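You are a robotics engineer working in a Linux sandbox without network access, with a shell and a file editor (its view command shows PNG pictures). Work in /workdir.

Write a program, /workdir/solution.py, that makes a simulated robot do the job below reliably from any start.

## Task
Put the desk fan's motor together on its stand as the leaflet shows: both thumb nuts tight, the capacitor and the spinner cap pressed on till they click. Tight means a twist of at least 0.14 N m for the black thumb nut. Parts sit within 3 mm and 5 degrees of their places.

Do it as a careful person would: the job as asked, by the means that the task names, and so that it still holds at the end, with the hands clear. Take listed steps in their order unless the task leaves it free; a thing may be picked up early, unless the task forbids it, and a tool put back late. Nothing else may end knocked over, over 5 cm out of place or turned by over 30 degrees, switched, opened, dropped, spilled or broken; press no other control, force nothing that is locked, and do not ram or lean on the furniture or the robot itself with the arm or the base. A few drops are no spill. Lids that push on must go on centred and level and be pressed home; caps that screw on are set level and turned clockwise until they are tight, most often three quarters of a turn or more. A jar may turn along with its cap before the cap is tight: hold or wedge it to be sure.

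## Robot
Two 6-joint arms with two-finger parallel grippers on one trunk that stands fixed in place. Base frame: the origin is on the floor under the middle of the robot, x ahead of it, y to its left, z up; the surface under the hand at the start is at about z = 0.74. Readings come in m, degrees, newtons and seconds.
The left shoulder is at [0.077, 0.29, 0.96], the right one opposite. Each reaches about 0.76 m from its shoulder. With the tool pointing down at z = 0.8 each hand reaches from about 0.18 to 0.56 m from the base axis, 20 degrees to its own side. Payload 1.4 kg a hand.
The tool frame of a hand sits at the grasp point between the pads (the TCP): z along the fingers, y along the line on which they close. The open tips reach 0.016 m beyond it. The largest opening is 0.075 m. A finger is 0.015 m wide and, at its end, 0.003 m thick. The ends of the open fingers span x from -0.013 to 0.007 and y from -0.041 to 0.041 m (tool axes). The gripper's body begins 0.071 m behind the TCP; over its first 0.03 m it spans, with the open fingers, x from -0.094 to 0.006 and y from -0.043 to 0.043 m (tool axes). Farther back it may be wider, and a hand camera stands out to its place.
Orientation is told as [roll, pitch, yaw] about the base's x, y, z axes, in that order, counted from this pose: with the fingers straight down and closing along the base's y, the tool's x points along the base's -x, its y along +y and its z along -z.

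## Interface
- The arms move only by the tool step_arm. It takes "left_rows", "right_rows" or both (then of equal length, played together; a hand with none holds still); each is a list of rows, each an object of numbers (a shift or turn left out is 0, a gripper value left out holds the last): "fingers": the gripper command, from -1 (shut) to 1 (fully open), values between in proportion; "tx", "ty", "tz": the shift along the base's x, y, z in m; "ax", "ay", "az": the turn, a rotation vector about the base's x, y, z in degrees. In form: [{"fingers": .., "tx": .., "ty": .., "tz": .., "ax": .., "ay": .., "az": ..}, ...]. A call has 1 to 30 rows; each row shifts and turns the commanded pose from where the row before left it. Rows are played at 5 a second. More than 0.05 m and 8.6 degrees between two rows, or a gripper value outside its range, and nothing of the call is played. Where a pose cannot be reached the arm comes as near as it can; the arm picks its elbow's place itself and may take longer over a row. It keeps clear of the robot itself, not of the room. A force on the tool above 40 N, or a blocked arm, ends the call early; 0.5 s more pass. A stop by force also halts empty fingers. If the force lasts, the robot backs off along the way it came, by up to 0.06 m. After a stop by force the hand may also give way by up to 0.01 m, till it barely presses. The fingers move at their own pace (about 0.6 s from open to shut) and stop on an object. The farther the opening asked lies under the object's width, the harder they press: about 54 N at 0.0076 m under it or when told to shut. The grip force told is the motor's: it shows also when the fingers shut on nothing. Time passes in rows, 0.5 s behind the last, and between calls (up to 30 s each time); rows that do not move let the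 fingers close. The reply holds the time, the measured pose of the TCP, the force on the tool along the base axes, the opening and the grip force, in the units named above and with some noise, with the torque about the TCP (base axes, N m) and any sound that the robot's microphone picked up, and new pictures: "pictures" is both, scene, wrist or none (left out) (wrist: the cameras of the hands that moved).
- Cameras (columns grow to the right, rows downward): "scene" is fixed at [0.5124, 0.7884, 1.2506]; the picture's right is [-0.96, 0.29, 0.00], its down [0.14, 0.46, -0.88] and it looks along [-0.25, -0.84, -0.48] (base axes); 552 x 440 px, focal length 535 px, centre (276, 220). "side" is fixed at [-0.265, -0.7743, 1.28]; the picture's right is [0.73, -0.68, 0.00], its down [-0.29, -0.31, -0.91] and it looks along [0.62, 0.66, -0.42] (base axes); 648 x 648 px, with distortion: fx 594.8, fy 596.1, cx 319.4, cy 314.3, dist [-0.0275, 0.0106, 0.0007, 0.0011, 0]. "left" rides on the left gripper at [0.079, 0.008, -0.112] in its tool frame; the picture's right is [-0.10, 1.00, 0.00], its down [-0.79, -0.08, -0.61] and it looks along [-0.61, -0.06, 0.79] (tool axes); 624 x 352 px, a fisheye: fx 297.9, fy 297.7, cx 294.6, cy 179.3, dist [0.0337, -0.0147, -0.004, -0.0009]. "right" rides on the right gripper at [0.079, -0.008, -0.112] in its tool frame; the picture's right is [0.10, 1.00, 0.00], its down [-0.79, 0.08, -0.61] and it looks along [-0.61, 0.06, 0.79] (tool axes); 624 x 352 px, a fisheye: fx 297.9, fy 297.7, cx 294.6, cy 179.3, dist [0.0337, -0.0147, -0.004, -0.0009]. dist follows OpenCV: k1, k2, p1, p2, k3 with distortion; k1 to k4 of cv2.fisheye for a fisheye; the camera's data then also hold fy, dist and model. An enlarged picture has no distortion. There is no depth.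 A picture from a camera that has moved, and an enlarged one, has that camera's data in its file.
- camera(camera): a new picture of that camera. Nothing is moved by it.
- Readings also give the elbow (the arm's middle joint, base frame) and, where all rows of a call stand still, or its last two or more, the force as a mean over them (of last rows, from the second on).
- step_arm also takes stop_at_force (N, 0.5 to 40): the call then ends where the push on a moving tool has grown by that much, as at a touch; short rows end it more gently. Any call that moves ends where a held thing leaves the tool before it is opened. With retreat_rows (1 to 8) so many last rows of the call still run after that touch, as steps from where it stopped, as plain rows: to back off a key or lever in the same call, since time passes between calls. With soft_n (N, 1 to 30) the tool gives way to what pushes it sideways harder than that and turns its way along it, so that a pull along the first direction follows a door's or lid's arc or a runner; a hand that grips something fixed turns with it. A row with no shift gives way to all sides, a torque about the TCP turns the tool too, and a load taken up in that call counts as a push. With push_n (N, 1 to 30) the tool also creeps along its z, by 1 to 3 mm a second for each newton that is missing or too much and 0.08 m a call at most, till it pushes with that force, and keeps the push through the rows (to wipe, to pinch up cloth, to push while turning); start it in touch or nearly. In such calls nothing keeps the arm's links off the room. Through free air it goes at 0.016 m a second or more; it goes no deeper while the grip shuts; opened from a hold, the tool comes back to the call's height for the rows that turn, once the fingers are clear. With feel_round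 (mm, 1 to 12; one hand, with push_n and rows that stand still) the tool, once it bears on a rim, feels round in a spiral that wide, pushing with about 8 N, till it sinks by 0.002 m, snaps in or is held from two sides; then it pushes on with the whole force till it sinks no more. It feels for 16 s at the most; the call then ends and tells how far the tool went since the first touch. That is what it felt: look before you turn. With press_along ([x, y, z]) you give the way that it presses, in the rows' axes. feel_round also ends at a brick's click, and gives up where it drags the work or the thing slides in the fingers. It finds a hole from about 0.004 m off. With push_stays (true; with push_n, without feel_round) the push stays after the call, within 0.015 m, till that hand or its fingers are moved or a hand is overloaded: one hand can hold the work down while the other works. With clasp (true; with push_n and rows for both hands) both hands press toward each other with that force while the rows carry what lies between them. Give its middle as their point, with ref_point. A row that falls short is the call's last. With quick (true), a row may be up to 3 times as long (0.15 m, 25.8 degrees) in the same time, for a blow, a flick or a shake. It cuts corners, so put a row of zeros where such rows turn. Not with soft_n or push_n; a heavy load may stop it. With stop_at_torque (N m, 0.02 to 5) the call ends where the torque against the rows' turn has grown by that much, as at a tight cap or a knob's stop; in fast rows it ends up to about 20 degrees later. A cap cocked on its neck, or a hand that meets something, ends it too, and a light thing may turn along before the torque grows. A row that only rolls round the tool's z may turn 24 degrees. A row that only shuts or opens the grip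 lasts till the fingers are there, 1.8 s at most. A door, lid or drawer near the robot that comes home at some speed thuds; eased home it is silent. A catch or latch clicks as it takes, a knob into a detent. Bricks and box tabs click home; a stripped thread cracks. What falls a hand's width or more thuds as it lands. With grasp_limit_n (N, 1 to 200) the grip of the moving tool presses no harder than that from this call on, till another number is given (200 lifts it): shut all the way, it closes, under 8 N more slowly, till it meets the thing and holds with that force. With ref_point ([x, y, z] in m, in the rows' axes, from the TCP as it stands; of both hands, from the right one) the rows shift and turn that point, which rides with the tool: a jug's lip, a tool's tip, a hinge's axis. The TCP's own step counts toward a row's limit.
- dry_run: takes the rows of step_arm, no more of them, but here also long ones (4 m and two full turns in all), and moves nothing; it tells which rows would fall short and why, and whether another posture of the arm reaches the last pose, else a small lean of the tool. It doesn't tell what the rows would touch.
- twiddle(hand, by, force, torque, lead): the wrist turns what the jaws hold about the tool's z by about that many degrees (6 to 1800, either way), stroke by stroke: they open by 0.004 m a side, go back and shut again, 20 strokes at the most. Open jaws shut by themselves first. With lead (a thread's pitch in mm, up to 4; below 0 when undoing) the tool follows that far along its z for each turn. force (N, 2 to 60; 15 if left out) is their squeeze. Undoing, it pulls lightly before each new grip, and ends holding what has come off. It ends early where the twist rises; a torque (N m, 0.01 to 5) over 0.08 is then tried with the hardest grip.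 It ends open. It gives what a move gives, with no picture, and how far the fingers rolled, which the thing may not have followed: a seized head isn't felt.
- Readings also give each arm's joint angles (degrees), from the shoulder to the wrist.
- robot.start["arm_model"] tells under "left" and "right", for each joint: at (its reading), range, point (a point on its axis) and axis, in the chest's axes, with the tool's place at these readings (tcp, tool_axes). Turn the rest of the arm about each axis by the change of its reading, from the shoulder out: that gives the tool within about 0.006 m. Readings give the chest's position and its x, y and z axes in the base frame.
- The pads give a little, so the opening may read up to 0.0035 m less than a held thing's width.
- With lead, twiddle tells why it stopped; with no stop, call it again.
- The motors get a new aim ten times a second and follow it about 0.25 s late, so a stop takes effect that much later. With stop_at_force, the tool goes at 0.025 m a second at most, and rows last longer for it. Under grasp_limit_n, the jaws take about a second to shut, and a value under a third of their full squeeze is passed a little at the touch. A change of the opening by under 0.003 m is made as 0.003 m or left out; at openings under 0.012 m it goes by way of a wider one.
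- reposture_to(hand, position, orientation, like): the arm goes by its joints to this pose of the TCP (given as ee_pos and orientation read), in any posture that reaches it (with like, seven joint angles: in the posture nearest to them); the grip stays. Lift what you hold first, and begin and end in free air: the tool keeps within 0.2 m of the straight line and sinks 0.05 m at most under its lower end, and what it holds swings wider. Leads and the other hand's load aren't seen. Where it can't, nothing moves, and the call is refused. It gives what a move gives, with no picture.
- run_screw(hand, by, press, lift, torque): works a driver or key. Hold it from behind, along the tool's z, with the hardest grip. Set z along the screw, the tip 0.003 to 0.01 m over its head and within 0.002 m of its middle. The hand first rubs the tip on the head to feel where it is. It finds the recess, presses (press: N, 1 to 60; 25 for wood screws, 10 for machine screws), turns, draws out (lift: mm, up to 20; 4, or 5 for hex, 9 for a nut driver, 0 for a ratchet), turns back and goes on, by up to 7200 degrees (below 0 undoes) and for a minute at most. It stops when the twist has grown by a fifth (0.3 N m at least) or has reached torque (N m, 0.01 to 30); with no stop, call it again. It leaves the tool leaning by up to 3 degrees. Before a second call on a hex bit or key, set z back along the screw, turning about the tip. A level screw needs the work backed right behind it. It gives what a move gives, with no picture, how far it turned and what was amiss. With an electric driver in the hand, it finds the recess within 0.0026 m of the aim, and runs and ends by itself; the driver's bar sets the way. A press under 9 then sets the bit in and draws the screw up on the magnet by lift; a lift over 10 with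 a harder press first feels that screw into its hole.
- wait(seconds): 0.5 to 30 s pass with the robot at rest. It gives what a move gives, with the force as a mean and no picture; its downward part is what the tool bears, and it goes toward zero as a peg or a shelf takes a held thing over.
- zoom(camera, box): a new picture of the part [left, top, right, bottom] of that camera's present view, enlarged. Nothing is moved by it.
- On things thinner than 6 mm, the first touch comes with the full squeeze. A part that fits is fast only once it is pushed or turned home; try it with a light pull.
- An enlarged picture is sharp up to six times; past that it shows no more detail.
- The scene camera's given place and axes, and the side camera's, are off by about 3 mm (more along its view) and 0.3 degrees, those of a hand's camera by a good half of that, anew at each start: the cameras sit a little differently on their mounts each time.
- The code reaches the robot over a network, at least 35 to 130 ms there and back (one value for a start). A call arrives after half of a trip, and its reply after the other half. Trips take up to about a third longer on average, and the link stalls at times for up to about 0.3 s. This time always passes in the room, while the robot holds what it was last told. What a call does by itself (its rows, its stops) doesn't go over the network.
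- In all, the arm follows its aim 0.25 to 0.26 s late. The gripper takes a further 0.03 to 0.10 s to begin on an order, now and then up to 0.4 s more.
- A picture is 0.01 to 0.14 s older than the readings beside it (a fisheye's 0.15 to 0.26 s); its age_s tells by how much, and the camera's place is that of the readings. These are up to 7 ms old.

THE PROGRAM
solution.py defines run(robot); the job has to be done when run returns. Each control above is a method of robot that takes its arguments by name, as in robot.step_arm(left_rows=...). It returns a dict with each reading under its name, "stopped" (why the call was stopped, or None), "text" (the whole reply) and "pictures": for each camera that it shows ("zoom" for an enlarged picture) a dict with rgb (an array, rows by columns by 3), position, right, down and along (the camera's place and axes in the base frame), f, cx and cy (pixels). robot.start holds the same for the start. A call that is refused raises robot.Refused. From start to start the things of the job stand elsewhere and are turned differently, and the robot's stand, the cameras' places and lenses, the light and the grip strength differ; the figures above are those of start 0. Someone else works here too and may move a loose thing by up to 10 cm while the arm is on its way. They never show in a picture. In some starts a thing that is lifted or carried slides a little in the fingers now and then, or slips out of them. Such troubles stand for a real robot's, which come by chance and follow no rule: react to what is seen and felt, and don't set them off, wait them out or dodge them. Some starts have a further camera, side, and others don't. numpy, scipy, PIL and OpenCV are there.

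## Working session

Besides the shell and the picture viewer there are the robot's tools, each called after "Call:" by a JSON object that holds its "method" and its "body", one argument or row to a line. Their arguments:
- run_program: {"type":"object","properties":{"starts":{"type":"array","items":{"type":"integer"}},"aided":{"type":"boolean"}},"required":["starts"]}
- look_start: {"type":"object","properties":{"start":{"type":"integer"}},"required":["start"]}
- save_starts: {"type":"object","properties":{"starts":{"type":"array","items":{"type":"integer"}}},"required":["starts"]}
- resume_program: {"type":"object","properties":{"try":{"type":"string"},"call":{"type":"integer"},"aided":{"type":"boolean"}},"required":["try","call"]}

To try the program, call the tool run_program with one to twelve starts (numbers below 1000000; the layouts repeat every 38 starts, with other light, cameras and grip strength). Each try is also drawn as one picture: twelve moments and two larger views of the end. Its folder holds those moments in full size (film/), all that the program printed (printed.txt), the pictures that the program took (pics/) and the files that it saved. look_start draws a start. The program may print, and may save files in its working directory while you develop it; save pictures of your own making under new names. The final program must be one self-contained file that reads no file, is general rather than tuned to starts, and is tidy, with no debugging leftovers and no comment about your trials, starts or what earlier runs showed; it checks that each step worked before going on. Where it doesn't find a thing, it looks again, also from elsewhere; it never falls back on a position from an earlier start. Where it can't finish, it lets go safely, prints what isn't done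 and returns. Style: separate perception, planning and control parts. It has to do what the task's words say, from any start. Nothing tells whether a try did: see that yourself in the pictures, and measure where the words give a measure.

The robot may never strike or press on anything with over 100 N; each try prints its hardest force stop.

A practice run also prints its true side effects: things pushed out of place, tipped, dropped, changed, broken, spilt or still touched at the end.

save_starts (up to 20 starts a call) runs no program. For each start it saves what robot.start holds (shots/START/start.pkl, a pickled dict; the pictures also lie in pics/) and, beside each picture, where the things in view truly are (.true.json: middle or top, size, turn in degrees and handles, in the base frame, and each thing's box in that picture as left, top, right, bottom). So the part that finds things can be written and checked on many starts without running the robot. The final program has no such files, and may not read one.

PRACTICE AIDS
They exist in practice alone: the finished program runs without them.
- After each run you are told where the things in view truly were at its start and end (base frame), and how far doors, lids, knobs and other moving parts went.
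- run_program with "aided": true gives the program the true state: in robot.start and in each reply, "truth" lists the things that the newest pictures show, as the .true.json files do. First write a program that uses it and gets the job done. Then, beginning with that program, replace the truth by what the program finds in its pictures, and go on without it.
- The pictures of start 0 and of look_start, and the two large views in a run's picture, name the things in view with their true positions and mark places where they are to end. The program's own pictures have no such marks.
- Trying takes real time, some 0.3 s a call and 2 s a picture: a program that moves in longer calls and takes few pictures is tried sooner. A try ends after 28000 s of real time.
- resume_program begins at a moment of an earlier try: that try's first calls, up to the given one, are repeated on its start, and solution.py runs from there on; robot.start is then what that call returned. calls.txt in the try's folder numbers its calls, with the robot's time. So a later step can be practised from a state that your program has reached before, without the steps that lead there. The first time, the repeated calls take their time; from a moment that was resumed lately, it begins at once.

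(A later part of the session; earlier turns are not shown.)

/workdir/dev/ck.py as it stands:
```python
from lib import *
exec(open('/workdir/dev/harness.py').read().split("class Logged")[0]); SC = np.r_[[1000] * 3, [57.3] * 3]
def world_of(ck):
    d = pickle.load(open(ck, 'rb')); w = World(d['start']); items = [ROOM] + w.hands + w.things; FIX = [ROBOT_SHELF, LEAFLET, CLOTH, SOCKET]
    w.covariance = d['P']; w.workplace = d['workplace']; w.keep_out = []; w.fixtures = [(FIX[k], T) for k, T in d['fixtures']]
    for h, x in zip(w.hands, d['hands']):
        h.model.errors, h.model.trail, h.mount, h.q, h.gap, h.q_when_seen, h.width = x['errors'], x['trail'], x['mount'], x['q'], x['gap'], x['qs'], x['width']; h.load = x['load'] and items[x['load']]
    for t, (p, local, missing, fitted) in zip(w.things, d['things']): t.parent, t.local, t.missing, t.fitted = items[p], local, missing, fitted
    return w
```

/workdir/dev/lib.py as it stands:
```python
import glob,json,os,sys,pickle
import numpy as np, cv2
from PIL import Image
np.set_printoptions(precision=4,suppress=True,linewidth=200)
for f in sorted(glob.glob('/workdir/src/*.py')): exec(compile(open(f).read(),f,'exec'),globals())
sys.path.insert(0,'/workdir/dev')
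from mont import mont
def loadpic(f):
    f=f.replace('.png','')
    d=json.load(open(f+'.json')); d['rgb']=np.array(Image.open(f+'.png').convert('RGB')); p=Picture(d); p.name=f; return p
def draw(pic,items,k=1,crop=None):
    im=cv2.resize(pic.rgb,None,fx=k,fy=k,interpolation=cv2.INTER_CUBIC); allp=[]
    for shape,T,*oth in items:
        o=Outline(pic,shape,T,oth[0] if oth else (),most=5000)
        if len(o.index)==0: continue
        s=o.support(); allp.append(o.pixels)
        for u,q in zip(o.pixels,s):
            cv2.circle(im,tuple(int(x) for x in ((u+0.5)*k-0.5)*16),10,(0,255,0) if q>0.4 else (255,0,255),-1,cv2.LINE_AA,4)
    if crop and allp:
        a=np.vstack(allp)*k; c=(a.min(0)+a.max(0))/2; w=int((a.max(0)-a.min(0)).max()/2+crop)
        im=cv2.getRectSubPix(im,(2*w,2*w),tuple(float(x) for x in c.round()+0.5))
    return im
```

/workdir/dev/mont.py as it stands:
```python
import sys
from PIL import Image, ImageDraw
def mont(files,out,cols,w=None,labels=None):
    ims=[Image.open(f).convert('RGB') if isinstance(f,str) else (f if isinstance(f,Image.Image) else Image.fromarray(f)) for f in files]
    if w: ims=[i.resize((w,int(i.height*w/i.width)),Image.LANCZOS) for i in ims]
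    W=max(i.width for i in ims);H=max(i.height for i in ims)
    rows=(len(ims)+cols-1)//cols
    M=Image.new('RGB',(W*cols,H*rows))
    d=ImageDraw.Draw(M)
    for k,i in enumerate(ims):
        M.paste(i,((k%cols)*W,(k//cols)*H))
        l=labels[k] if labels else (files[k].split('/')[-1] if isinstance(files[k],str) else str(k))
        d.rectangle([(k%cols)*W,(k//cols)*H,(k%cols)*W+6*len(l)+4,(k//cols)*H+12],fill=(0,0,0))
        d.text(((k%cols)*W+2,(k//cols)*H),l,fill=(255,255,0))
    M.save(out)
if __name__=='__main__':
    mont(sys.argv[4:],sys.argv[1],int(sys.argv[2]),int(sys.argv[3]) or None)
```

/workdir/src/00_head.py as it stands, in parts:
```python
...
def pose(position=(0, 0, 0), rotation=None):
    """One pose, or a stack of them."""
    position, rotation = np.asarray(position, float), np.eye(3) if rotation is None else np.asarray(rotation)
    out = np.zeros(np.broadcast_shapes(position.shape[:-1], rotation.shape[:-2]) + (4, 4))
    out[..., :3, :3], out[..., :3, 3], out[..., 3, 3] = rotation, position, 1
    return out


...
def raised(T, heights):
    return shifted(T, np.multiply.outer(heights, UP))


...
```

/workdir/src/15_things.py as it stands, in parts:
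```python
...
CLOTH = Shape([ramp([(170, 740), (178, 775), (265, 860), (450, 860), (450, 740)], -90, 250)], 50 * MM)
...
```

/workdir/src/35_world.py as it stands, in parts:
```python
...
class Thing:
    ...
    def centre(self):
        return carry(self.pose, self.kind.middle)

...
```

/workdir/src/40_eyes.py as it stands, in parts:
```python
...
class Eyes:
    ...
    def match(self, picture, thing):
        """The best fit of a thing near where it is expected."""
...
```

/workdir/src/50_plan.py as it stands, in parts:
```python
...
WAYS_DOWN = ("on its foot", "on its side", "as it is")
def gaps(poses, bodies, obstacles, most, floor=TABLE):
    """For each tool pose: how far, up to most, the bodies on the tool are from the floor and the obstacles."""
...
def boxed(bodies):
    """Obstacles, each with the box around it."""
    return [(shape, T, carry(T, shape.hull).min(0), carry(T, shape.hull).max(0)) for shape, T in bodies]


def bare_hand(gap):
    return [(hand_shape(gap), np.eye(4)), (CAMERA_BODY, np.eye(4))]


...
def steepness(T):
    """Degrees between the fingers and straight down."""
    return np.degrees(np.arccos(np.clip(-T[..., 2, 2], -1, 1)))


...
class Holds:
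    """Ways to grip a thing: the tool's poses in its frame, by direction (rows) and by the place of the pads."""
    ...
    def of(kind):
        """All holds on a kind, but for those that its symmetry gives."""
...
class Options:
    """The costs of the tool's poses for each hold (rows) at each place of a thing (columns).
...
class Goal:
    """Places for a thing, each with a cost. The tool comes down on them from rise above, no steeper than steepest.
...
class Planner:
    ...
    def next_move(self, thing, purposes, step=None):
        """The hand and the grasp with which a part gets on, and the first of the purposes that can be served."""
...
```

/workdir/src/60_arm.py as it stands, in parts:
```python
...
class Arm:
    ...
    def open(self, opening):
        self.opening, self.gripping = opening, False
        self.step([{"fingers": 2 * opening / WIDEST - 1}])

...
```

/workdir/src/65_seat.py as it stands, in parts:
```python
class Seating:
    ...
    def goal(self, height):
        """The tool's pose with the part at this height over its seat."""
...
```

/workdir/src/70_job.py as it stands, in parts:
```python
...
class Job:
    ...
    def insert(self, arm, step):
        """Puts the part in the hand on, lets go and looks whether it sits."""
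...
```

View /tmp/m.png

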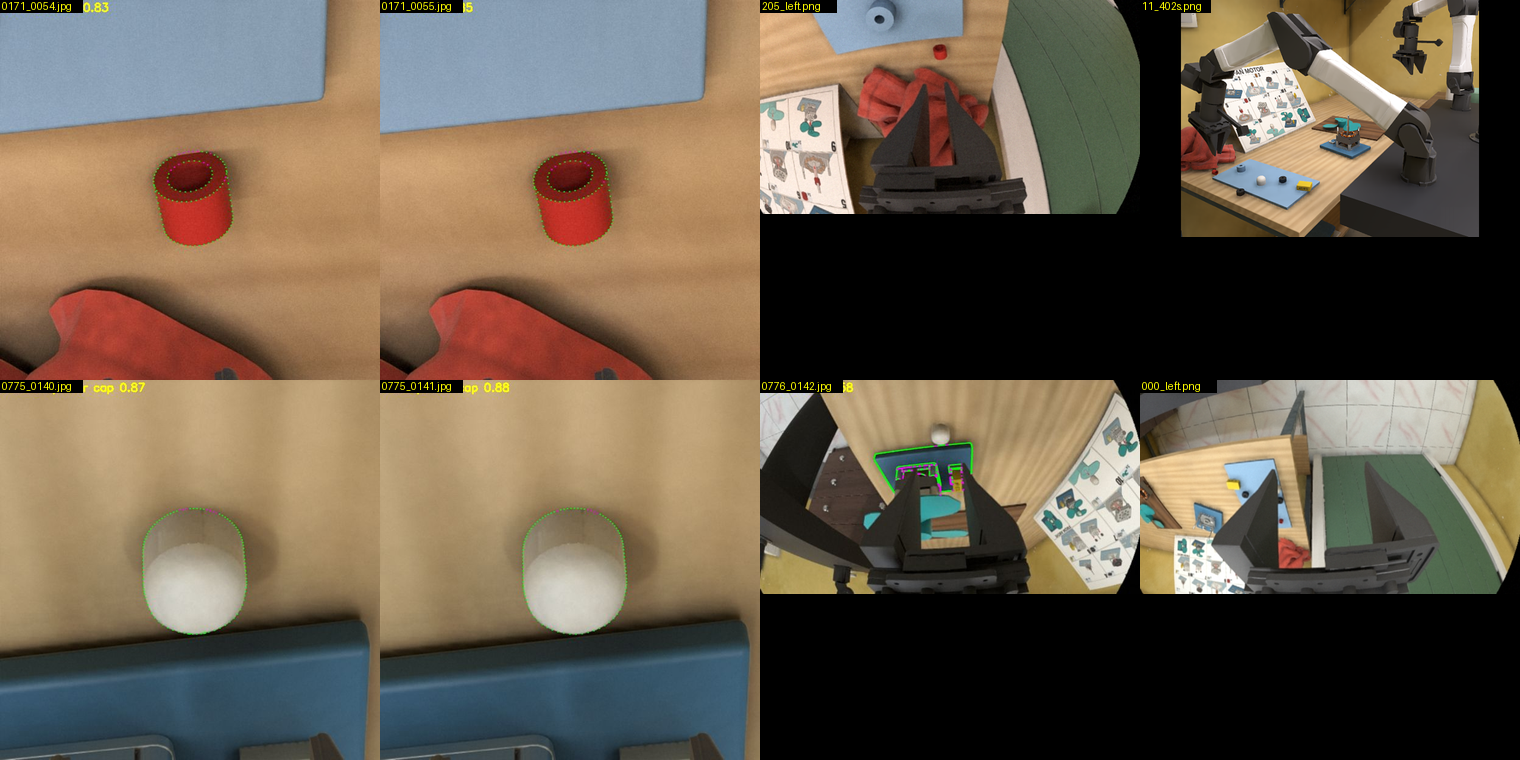

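```bash
cd /workdir && cat dev/t_plan2.py | head -70; cat > dev/t_483.py <<'EOF'
from ck import *
import time
w = world_of('/workdir/runs/042_start483/ck_3.pkl'); P = Planner(w); t = w.parts[3]; hand = w.hands[0]
print(t.centre*1000, t.pose[:3,2], [b.centre*1000 for b in w.boards], hand.base)
for z in (743.5, 745.5, 747):
  for fx in ('all','nocloth'):
    t.local = raised(t.local, z/1000 - t.centre[2]); keep = list(w.fixtures)
    if fx=='nocloth': w.fixtures=[f for f in keep if f[0] is not CLOTH]
    mv = P.next_move(t, WAYS_DOWN)
    print(z, fx, mv and (mv[2], 'steep %.0f w %.0f' % (steepness(mv[1].pose), mv[1].width*1000), mv[1].pose[:3,:].round(2).tolist(), 'cloth', gaps(mv[1].pose[None], bare_hand(mv[1].opening), boxed([f for f in keep if f[0] is CLOTH]), 0.02, 0.0)))
    w.fixtures = keep
holds = Holds.of(t.kind)
O = Options(P, hand, t, holds, Goal(t.pose @ t.kind.alike, taking=True))
print('finite', np.isfinite(O.costs).sum())
rows, cols = np.nonzero(np.isfinite(O.costs))
poses = O.goal.places[cols] @ holds.poses.reshape(-1,4,4)[rows]; widths = holds.widths[rows // holds.costs.shape[1]]
for wd in np.unique(widths):
    p = poses[widths==wd]
    R = np.array([gaps(p, bare_hand(wd+0.007), boxed([b]), 0.01, 0.0) for b in w.fixtures[1:]+[(w.boards[0].shape,w.boards[0].pose),(t.shape,t.pose)]]).T*1000
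    k = np.argsort(-R.min(1))[:5]; print(wd, len(p)); print(np.c_[R[k], steepness(p[k]), p[k,:3,1], O.costs[rows,cols][widths==wd][k]])
EOF
OMP_NUM_THREADS=1 python3 dev/t_483.py
```

```text
from t_plan import *
PURP=["seat", "on its foot", "seat at a slant", "on its side","as it is"]
def nm(P,th,purposes,step=None):
    hands=P.hands_for(th.centre)
    for how,h in itertools.product(purposes,hands):
        g=P.seat(step,LEANS[how]) if how in LEANS else P.set_down(h,th,how); r=g and P.transfer(h,th,g,(0,12,-12,24,-24) if how=='as it is' else (0,))
        if r:
            tag='SUTLA'[PURP.index(how)]; T=r[2].place
            if tag not in 'ST': th.local=turned_about(T,carry(T,th.kind.middle),swing(T[:3,2],UP)) if tag=='U' else T
            return '%s%s%.0f'%(tag,'' if h is hands[0] else '*',r[0])+('[%.0f/%.0f]'%(steepness(r[1].pose),steepness(r[2].pose)) if tag in 'ATL' else '')
def work(w,out):
    P=Planner(w); c0=float(P.site_cost(w.stand.pose)); g=P.sites()
    if g:
        r=[P.transfer(h,w.stand,g) for h in w.hands]; r=[x for x in r if x]
        if r:
            c,a,b=min(r,key=lambda x:x[0]); tw=twist_between(w.stand.pose,b.place); out+='drag %.0fmm %.0fd l%.0f '%(np.linalg.norm(tw[:3])*1000,np.degrees(tw[5]),steepness(a.pose)); w.stand.local=b.place
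        else: out+='NODRAG '
    out+='site %.0f>%.1f|'%(c0,P.site_cost(w.stand.pose))
    for th,step in zip(w.parts,STEPS):
        if not th.found: out+=' %s?'%th.kind.name[:3]; continue
        out+=' '+th.kind.name.split()[-1][:4]+':'; t0=time.time()
        for k in range(6):
            r=nm(P,th,PURP,step)
            if not r:
                o=P.part_in_the_way(th); r=o and nm(P,o,["on its foot","on its side","as it is"])
                if not r: out+='FAIL'; break
                out+='{%s %s}'%(o.kind.name,r); continue
            out+=r
            if r[0] in 'ST': break
        else: out+='LOOP'
        if time.time()-t0>8: out+='(%.0fs)'%(time.time()-t0)
        w.place(th,w.stand,w.stand.pose@step.seat,doubt_of(.001,1))
        if th.kind is NUT:
            c,first,deg=min((P.stroke(h,th,step.seat,.028) for h in w.hands),key=lambda x:x[0]); out+='a%.0f/%.0f'%(deg,steepness(first)) if np.isfinite(c) else 'aFAIL'
    return out
def one(s):
    w=setup(s); w.fixtures.append((SOCKET,pose((*w.parts[2].pose[:2,3],BOARD_TOP)))); return work(w,'%2d '%s)
if __name__=='__main__':
    from multiprocessing import Pool
    for o in Pool(2).imap(one,[int(x) for x in sys.argv[1:]] or range(38)): print(o,flush=True)
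[615.46 368.05 743.51] [1.   0.06 0.01] [array([458.72, 322.33, 743.69]), array([ 459.93, -206.7 ,  743.57])] [0.06 0.3  0.92]
743.5 all None
743.5 nocloth None
745.5 all None
745.5 nocloth ('on its foot', 'steep 40 w 14', [[-0.76, -0.06, 0.65, 0.61], [-0.04, 1.0, 0.04, 0.37], [-0.65, 0.0, -0.76, 0.76]], 'cloth', array([-0.]))
747 all None
747 nocloth ('on its foot', 'steep 40 w 14', [[-0.76, -0.06, 0.65, 0.61], [-0.04, 1.0, 0.04, 0.37], [-0.65, 0.0, -0.76, 0.76]], 'cloth', array([-0.]))
finite 124
0.014 124
[[10.    0.33 10.    5.33  3.95 45.46 -0.06  1.    0.    4.03]
 [10.   -0.01 10.    6.56  3.95 40.46 -0.06  1.    0.    3.29]
 [10.   -0.11 10.    6.15  3.93 46.29 -0.05  0.98 -0.17  4.8 ]
 [10.   -0.32 10.    7.65  3.95 35.46 -0.06  1.    0.    2.61]
 [10.   -0.66 10.    7.61  3.94 45.46 -0.06  1.    0.    3.31]]
```

```bash
cd /workdir && for s in 481 482 486 490 488; do echo "=== $s"; n=$(grep -n "FAULT drop" runs/042_start$s/dev.txt | grep -v RECOVER | tail -1 | cut -d: -f1); sed -n "$n,\$p" runs/042_start$s/dev.txt | grep -E "FAULT drop|sightings|identify|FOUND" | cut -c1-130 | head -11; done
python3 - <<'EOF'
import glob,re,sys
sys.path.insert(0,'/workdir/dev')
from mont import mont
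fs=[]
for s in (481,482,486,490,488):
    d='/workdir/runs/042_start%d/'%s
    c=max(int(re.match(r'\[(\d+)',l).group(1)) for l in open(d+'dev.txt') if 'FAULT drop' in l)
    fs+=[f for f in sorted(glob.glob(d+'ov/*.jpg')) if int(f.split('/')[-1][:4])>c][:6]
mont(fs,'/tmp/m.png',6,260)
EOF
```

```text
=== 481
[646 1181] FAULT drop spinner cap at [  2.     0.44 140.53]
[653 1190] sightings spinner cap [('0.43', [518.0, -71.0]), ('0.37', [579.0, 216.0]), ('0.34', [579.0, 48.0])]
[653 1190] sightings spinner cap []
[655 1195] sightings spinner cap [('0.36', [575.0, 75.0]), ('0.35', [567.0, 174.0]), ('0.34', [516.0, 366.0])]
[655 1195] sightings spinner cap [('0.29', [351.0, 31.0]), ('0.28', [336.0, 50.0])]
[656 1195] identify spinner cap score 0.47 share 1.00 tilt 18 [364.34  20.85 867.7 ] t 3.6
[657 1195] identify spinner cap score 0.39 share 0.81 tilt 162 [341.35  61.31 854.84] t 3.8
[659 1208] sightings spinner cap [('0.51', [471.0, 174.0]), ('0.28', [585.0, 6.0]), ('0.27', [587.0, -45.0])]
[659 1208] sightings spinner cap [('0.50', [348.0, 73.0])]
[660 1208] identify spinner cap score 0.45 share 1.00 tilt 85 [351.82  72.9  858.2 ] t 4.2
[663 1225] sightings spinner cap [('0.36', [219.0, -101.0]), ('0.22', [219.0, -128.0])]
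=== 482
[179 397] FAULT drop shell at [  0.05  -1.85 125.84]
[187 413] sightings shell [('0.35', [325.0, -279.0]), ('0.27', [328.0, -191.0])]
[187 413] sightings shell [('0.21', [325.0, -41.0])]
[189 417] sightings shell [('0.46', [580.0, 130.0]), ('0.33', [530.0, -206.0]), ('0.28', [582.0, 34.0])]
[189 417] sightings shell [('0.28', [389.0, -45.0]), ('0.20', [303.0, 47.0])]
[190 417] identify shell score 0.59 share 1.00 tilt 23 [572.18 131.24 742.01] t 5.9
[191 417] identify shell score 0.00 share 0.00 tilt 0 [389.06 -45.36 805.21] t 6.6
[194 438] sightings shell [('0.38', [401.0, 63.0]), ('0.25', [434.0, 387.0]), ('0.22', [363.0, 358.0])]
[194 438] sightings shell [('0.41', [374.0, 36.0])]
[195 438] identify shell score 0.00 share 0.00 tilt 0 [374.42  36.06 805.21] t 7.3
[196 438] identify shell score 0.00 share 0.00 tilt 0 [400.69  63.33 758.5 ] t 7.2
=== 486
[113 309] FAULT drop stator at [ -0.64  -2.25 120.54]
[121 325] sightings stator [('0.23', [376.0, -2.0])]
[121 325] sightings stator [('0.40', [369.0, 8.0])]
[122 325] identify stator score 0.00 share 0.00 tilt 0 [368.9    7.77 785.95] t 5.5
[124 335] sightings stator [('0.27', [380.0, -44.0])]
[124 335] sightings stator [('0.37', [379.0, 33.0]), ('0.25', [384.0, -26.0])]
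[125 335] identify stator score 0.00 share 0.00 tilt 0 [379.36  32.75 785.97] t 4.7
[126 335] identify stator score 0.00 share 0.00 tilt 0 [379.96 -44.1  757.  ] t 4.7
[129 354] sightings stator [('0.21', [382.0, 85.0])]
[129 354] sightings stator [('0.47', [379.0, 14.0])]
[130 354] identify stator score 0.00 share 0.00 tilt 0 [379.29  14.04 785.99] t 4.9
=== 490
[80 196] FAULT drop stator at [ -1.2    1.34 125.21]
[89 211] sightings stator [('0.29', [405.0, -1.0])]
[89 211] sightings stator [('0.44', [385.0, 2.0])]
[90 211] identify stator score 0.00 share 0.00 tilt 0 [385.16   2.02 785.59] t 4.9
[91 211] identify stator score 0.00 share 0.00 tilt 0 [404.98  -0.58 757.  ] t 4.3
[93 226] sightings stator [('0.30', [415.0, -57.0])]
[93 226] sightings stator [('0.39', [366.0, 15.0]), ('0.27', [391.0, -35.0])]
[94 226] identify stator score 0.00 share 0.00 tilt 0 [366.43  14.53 785.59] t 5.1
[95 226] identify stator score 0.00 share 0.00 tilt 0 [415.4  -56.86 757.  ] t 5.0
[98 245] sightings stator [('0.34', [382.0, 66.0]), ('0.23', [413.0, 20.0])]
[98 245] sightings stator [('0.38', [394.0, -10.0])]
=== 488
[188 428] FAULT drop collar at [ -2.32  -0.13 141.59]
[196 442] sightings collar [('0.22', [621.0, 139.0])]
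[196 442] sightings collar [('0.33', [412.0, 22.0])]
[197 442] identify collar score 0.45 share 0.43 tilt 69 [410.87  22.28 802.13] t 2.5
[199 449] sightings collar [('0.32', [353.0, 212.0]), ('0.28', [354.0, 194.0]), ('0.27', [621.0, 110.0])]
[199 449] sightings collar []
[202 458] sightings collar []
[202 458] sightings collar [('0.32', [380.0, -11.0])]
[203 458] identify collar score 0.53 share 0.62 tilt 19 [377.86  -8.65 818.63] t 2.6
[205 466] sightings collar [('0.24', [620.0, 122.0])]
[205 466] sightings collar [('0.40', [382.0, -14.0])]
```

View /tmp/m.png

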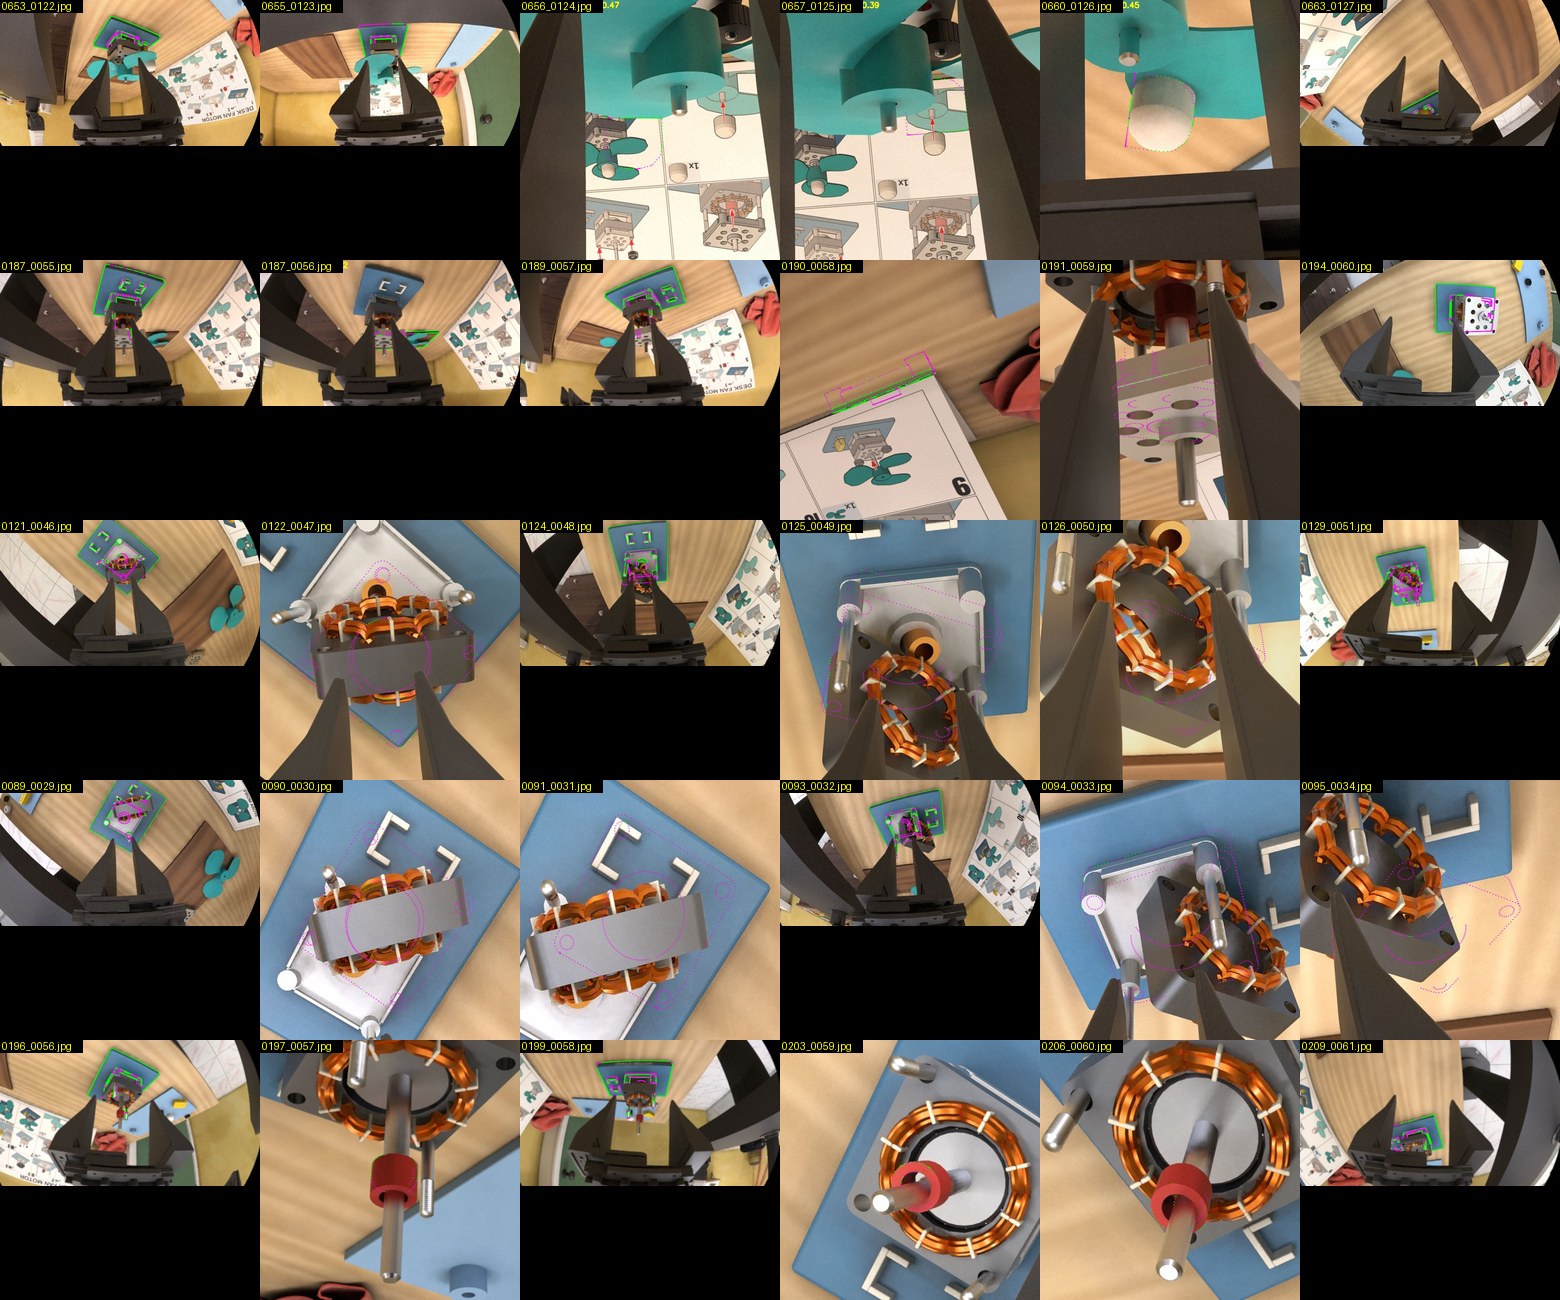

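```bash
cd /workdir; cat mk.sh; wc -l src/*.py; cat src/70_job.py
```

```text
#!/bin/bash
cd /workdir; rm -f solution.py
for f in src/*.py; do cat $f >> solution.py; printf '\n\n' >> solution.py; done
if [ -n "$1" ]; then cat dev/harness.py dev/$1.py >> solution.py; else truncate -s -2 solution.py; fi
python3 -m py_compile solution.py && rm -rf __pycache__ && wc -l solution.py
   145 src/00_head.py
   154 src/10_solid.py
   154 src/15_things.py
   203 src/20_fit.py
   102 src/25_find.py
   146 src/30_kin.py
   191 src/35_world.py
   280 src/40_eyes.py
   438 src/50_plan.py
   211 src/60_arm.py
   218 src/65_seat.py
   333 src/70_job.py
  2575 total
# ======================================================================================
# The job
# ======================================================================================

class Search:
    """Finds things with the hand cameras and makes out how they lie."""

    def __init__(self, crew, eyes):
        self.crew, self.eyes, self.world = crew, eyes, eyes.world

    def everywhere(self, first):
        """Points all over the workplace, the nearest to the first one first."""
        low, high = self.world.workplace + [[0.07], [-0.07]]
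        points = [np.array((x, y, TABLE)) for x in (low[0], high[0]) for y in np.linspace(low[1], high[1], 5)]
        return sorted(points, key=lambda point: np.linalg.norm(point - first))

    def sweep(self, things, points, distance):
        """Looks for the missing ones of these things toward each point, and from nearer wherever one may be."""
        queue, tried, sights = [(None, point) for point in points], [], []
        while queue and any(thing.missing for thing in things):
            sought, point = queue.pop(0)
            if sought is None or sought.missing:
                del sights[:-1]
                hand = self.crew.gaze(point, 0.75 * distance if sought else distance, sights)
                for thing, hint in self.eyes.scan(hand, things) if hand else []:
                    if len(tried) < 3 * len(things) and all(np.linalg.norm(hint - other) > 0.03 for other in tried):
                        tried.append(hint)
                        queue.insert(len(tried) + 1, (thing, hint))

    def survey(self):
        """Finds the stand, the boards and all the parts."""
        world = self.world
        for hand in world.hands:
            self.eyes.scan(hand, world.landmarks)
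        self.sweep(world.landmarks, self.everywhere(world.workplace.mean(0).tolist() + [TABLE]), 0.36)
        if any(thing.missing for thing in world.landmarks):
            raise Setback("the stand or a board is not to be found")
        world.mark_out()
        for part in world.parts:
            part.missing = True
        for board in world.boards[::-1]:
            parts = [part for part in world.parts if (part.kind.widths[0] > 30 * MM) == (board.kind is LARGE_BOARD)]
            self.sweep(parts, [board.centre + (x, 0, 0) for x in (0.06, -0.06)], 0.3)
        self.sweep(world.parts, self.everywhere(world.boards[0].centre), 0.28)
        missing = [part.kind.name for part in world.parts if part.missing]
        if missing:
            raise Setback("not to be found: " + ", ".join(missing))
        rotor, = world.of_kind(ROTOR)
        if tilt_of(rotor.pose) < 10:
            world.fixtures.append((SOCKET, pose((*rotor.pose[:2, 3], BOARD_TOP))))
        world.keep_out = []

    def find(self, thing):
        """Looks for a missing thing, first where it was last."""
        last = np.r_[thing.centre[:2], TABLE]
        self.sweep([thing], [last, last] + self.everywhere(last), 0.28)
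        if thing.missing:
            raise Setback(f"the {thing.kind.name} is not to be found")

    def inspect(self, thing):
        """Looks at a part from near by, till a view bears out the one before and its top is told from its foot."""
        sights, top_known = [], thing.kind is not CAPACITOR
        for _ in range(6):
            if thing.missing:
                self.find(thing)
            axis = thing.pose[:3, 2]
            hand = self.crew.gaze(thing.centre, 0.2, sights, *(([axis, -axis], None) if top_known else ([], axis)))
            if hand is None:
                break
            agreed, picture = self.eyes.review(hand, thing)
            if thing.kind is CAPACITOR:
                top_known = not thing.missing and (self.eyes.read_label(picture, thing) or (agreed and top_known))
            self.eyes.scan(hand, [thing])
            if agreed and top_known:
                return self.world.rest_flat(thing)
        raise Setback(f"the {thing.kind.name} cannot be made out")

    def confirm(self, hand, thing):
        """Measures a part on the stand, from where the hand is or else from elsewhere; tells whether it showed."""
        sights = []
        while hand:
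            self.eyes.watch_stand(hand)
            if self.eyes.measure(hand, thing):
                return True
            hand = len(sights) < 2 and self.crew.gaze(thing.centre, 0.2, sights)
        return False


class Step:
    """A step of the leaflet: the part, how it goes on, how far short of its seat it is brought, and its guide."""

    def __init__(self, kind, way=Seating, short=0, guide=None, seat=0):
        self.kind, self.way, self.short, self.guide, self.seat = kind, way, short * MM, guide, kind.seats[seat]


STEPS = (Step(BUSH), Step(STATOR), Step(ROTOR), Step(COLLAR, short=6, guide=ROTOR), Step(SHELL, guide=ROTOR),
         Step(NUT, short=5), Step(NUT, short=5, seat=1), Step(CAPACITOR, Clipping), Step(BLADE, guide=ROTOR),
         Step(CAP, Snapping, short=4, guide=BLADE))


class Job:
    def __init__(self, robot):
        self.world = World(robot.start)
        self.eyes, self.planner = Eyes(robot, self.world), Planner(self.world)
        self.crew = Crew(robot, self.planner)
        self.search = Search(self.crew, self.eyes)
        self.troubles, self.trouble = (Setback, robot.Refused, np.linalg.LinAlgError), None
        self.site = None
        for hand in self.world.hands:
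            self.eyes.calibrate(self.eyes.adopt(hand, robot.start["pictures"][hand.side]))

    # ---- handling

    def take(self, hand, thing, grasp, newtons):
        """Closes the fingers on a thing, after a last look from just over it."""
        arm, hold = self.crew.use(hand), inverse(thing.pose) @ grasp.pose
        arm.travel(drawn_out(grasp.pose, APPROACH), grasp.opening)
        for _ in range(3):
            before = thing.pose @ hold
            if self.eyes.measure(hand, thing) is False:
                thing.missing = thing is self.world.stand
                raise Setback(f"the {thing.kind.name} is not where it was")
            self.world.rest_flat(thing)
            change = twist_between(before, thing.pose @ hold)
            if np.linalg.norm(change[:3]) < 4 * MM and np.linalg.norm(change[3:]) < np.radians(3):
                break
            arm.glide(drawn_out(thing.pose @ hold, APPROACH))
        arm.glide(drawn_out(thing.pose @ hold, 0.6 * APPROACH))
        thing.tried.append(thing.pose @ hold)
        arm.glide(thing.pose @ hold, 6 * MM, push=0.0)
        if not arm.settle(thing.pose @ hold, 0.8 * MM):
            raise Blocked("something is in the way")
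        arm.shut(newtons)
        if not grasp.width - 5 * MM < hand.gap < grasp.width + 5 * MM:
            raise Setback(f"the fingers have missed the {thing.kind.name}")
        pad, across = carry(hand.pose, PAD), hand.pose[:3, 1]
        T = turned_about(thing.pose, pad, swing(thing.pose[:3, :3] @ hold[:3, 1], across))
        T = shifted(T, across * ((pad - carry(T, thing.kind.middle * UP)) @ across))
        T = min(T @ thing.kind.alike, key=lambda way: np.linalg.norm((way - grasp.place)[:3, :3]))
        self.world.place(thing, hand, T, doubt_of((1.0 * MM, 0.5 * MM, 0.8 * MM), (1.5, 2.5), 1.5, hand.pose[:3, :3]))
        hand.load, hand.width, thing.tried = thing, grasp.width, []
        return arm

    def let_go(self, arm, opening):
        """Opens the fingers on a load that is borne by something else."""
        thing = arm.hand.load
        arm.relax()
        T = thing.pose
        arm.open(opening)
        arm.hand.load = None
        if thing is self.world.stand:
            self.world.place_flat(thing, T, 2 * MM, 1.5)
        else:
            self.world.place(thing, ROOM, T, doubt_of(2 * MM, 5))

    def put_down(self, arm, *ways):
        """Sets the part in the hand down on a free spot, in the first of these ways that is in reach."""
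        hand, thing = arm.hand, arm.hand.load
        for how, drop in itertools.product((*ways, "as it is"), (0.0, 2 * MM, 4 * MM)):
            goal = self.planner.set_down(hand, thing, how, drop)
            release = goal and self.planner.release(hand, hand.width, goal)
            if release:
                break
        else:
            raise Setback(f"there is no place for the {thing.kind.name}")
        self.crew.use(hand).travel(raised(release.pose, APPROACH))
        self.eyes.scan(hand)
        arm.glide(raised(release.pose, 6 * MM), 6 * MM)
        arm.glide(raised(release.pose, -MM), 3 * MM, push=0.7)
        self.let_go(arm, release.opening)
        arm.rise()
        if how == "on its foot":
            thing.local = turned_about(thing.pose, thing.centre, swing(thing.pose[:3, 2], UP))

    def lift(self, thing, hand, grasp, purpose):
        """Takes a part up. Unless it is to go on its seat now, sets it down anew and looks how it lies."""
        arm = self.take(hand, thing, grasp, 50)
        arm.rise()
        if purpose != "as it is":
            self.eyes.watch_load(hand)
        if purpose not in LEANS:
            self.put_down(arm, purpose, "on its foot")
            self.search.inspect(thing)

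    def make_room(self, thing):
        """Sets aside the part that keeps the hands from this one."""
        other = self.planner.part_in_the_way(thing)
        if other:
            self.search.inspect(other)
        move = other and self.planner.next_move(other, WAYS_DOWN)
        if not move:
            raise Setback(f"there is no way to grip the {thing.kind.name}")
        self.lift(other, *move)
        self.search.inspect(thing)

    def fetch(self, thing, step):
        """Takes a part up in such a way that it can go on, if need be after setting it down anew; gives the arm."""
        purposes = ["seat", "on its foot", "seat at a slant", "on its side", "as it is"]
        for _ in range(6):
            move = self.planner.next_move(thing, purposes, step)
            if move is None:
                self.make_room(thing)
                continue
            self.lift(thing, *move)
            if move[2] in LEANS:
                return self.crew.arm_of(thing.parent)
            if move[2] == "on its foot":
                purposes[1:3] = "seat at a slant", "on its foot"
        raise Setback(f"the {thing.kind.name} cannot be taken so that it goes on")

    def insert(self, arm, step):
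        """Puts the part in the hand on, lets go and looks whether it sits."""
        world, hand, thing = self.world, arm.hand, arm.hand.load
        release = self.planner.release(hand, hand.width, self.planner.seat(step, 54))
        if release is None:
            raise Unsure(f"the {thing.kind.name} cannot go on as it is held")
        placed = raised(inverse(world.stand.pose) @ release.place, -step.short)
        guide = step.guide and world.of_kind(step.guide)[0]
        if not step.way(self.crew.use(hand), self.eyes, placed, step.short, guide).run():
            raise Unsure(f"the {thing.kind.name} does not go on")
        self.let_go(arm, release.opening)
        rest = raised(placed, Screwing.START * (thing.kind is NUT))
        world.place(thing, world.stand, world.stand.pose @ rest, doubt_of((0.7 * MM, 0.7 * MM, 1.5 * MM), 1.5))
        arm.rise()
        if not (self.search.confirm(hand, thing) and world.sits(thing, step.seat)):
            raise Setback(f"the {thing.kind.name} does not sit right")

    def screw(self, nut, seat):
        """Turns a nut tight with the hand that has the best stroke for it, and looks whether it is down."""
        strokes = {arm: self.planner.stroke(arm.hand, nut, seat, Screwing.OPENING) for arm in self.crew.arms}
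        arm = min(strokes, key=lambda arm: strokes[arm][0] + 2 * (arm in self.crew.parked))
        _, first, degrees = strokes[arm]
        if first is None:
            raise Setback("the thumb nut is out of reach")
        self.crew.use(arm.hand)
        tight = Screwing(arm, self.eyes, nut, seat, first, degrees).run()
        arm.rise()
        self.world.loosen(nut, doubt_of(0.5 * MM, 0.5))
        if not (tight and self.search.confirm(arm.hand, nut) and (nut.local - seat)[2, 3] < 1.5 * MM):
            raise Setback("the thumb nut is not tight")

    # ---- steps

    def slide_stand(self):
        """Slides the stand to where both hands can work on it, unless it stands there."""
        stand = self.world.stand
        for _ in range(2):
            self.site, goal = stand.centre, self.planner.sites()
            plans = [(self.planner.transfer(hand, stand, goal), hand) for hand in self.world.hands if goal]
            plans = [(*plan, hand) for plan, hand in plans if plan]
            if not plans:
                return
            _, grasp, release, hand = min(plans, key=lambda plan: plan[0])
            arm = self.take(hand, stand, grasp, 200)
            try:
                arm.haul(release.pose)
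            finally:
                self.let_go(arm, grasp.opening)
            arm.rise()
            self.eyes.watch_stand(hand)
        self.site = stand.centre

    def mount(self, thing, step):
        """Does what is left of a step."""
        world, arm = self.world, self.crew.arm_of(thing.parent)
        if arm is None:
            if np.linalg.norm(world.stand.centre - self.site) > 40 * MM:
                self.slide_stand()
            self.search.inspect(thing)
            if world.sits(thing, step.seat):
                world.place(thing, world.stand, thing.pose, doubt_of(0.5 * MM, 1))
            else:
                arm = self.fetch(thing, step)
        if arm:
            self.insert(arm, step)
        if thing.kind is NUT:
            self.screw(thing, step.seat)
        thing.fitted = True

    def recover(self):
        """After a setback: frees the hands, puts down what cannot stay in them and finds the stand if it has moved."""
        due = next((part for part in self.world.parts if not part.fitted), None)
        for arm in self.crew.arms:
            hand, load = arm.hand, arm.hand.load
            if load and hand.gap < hand.width - 5 * MM:
                hand.load = None
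                fallen = raised(load.pose, TABLE - lowest(load.shape, load.pose))
                self.world.place(load, ROOM, fallen, doubt_of(30 * MM, 20))
                load.missing = True
            if arm.gripping and not hand.load:
                arm.relax()
                arm.open(arm.opening)
            if arm not in self.crew.parked:
                arm.rise(APPROACH / 2)
            if hand.load and (hand.load is not due or isinstance(self.trouble, Unsure)):
                self.put_down(arm, "on its foot", "on its side")
        if self.world.stand.found and self.world.stand.missing:
            self.search.find(self.world.stand)

    def persist(self, tries, action, *arguments):
        """Tells whether the action has worked out within so many tries."""
        for _ in range(tries):
            try:
                if self.trouble:
                    self.recover()
                self.trouble = None
                action(*arguments)
                return True
            except self.troubles as trouble:
                self.trouble = trouble
                print("Setback:", trouble)
        return False

    def withdraw(self):
        for arm in self.crew.arms:
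            if arm.hand.load:
                self.put_down(arm, "on its foot", "on its side")
        for arm in self.crew.arms:
            self.crew.park(arm)

    def run(self):
        if self.persist(3, self.search.survey):
            self.persist(3, self.slide_stand)
            for thing, step in zip(self.world.parts, STEPS):
                if not self.persist(10, self.mount, thing, step):
                    break
        self.persist(3, self.withdraw)
        left = [part.kind.name for part in self.world.parts if not part.fitted]
        print("Not done: " + ", ".join(left) if left else "The motor is put together.")


def run(robot):
    Job(robot).run()
```

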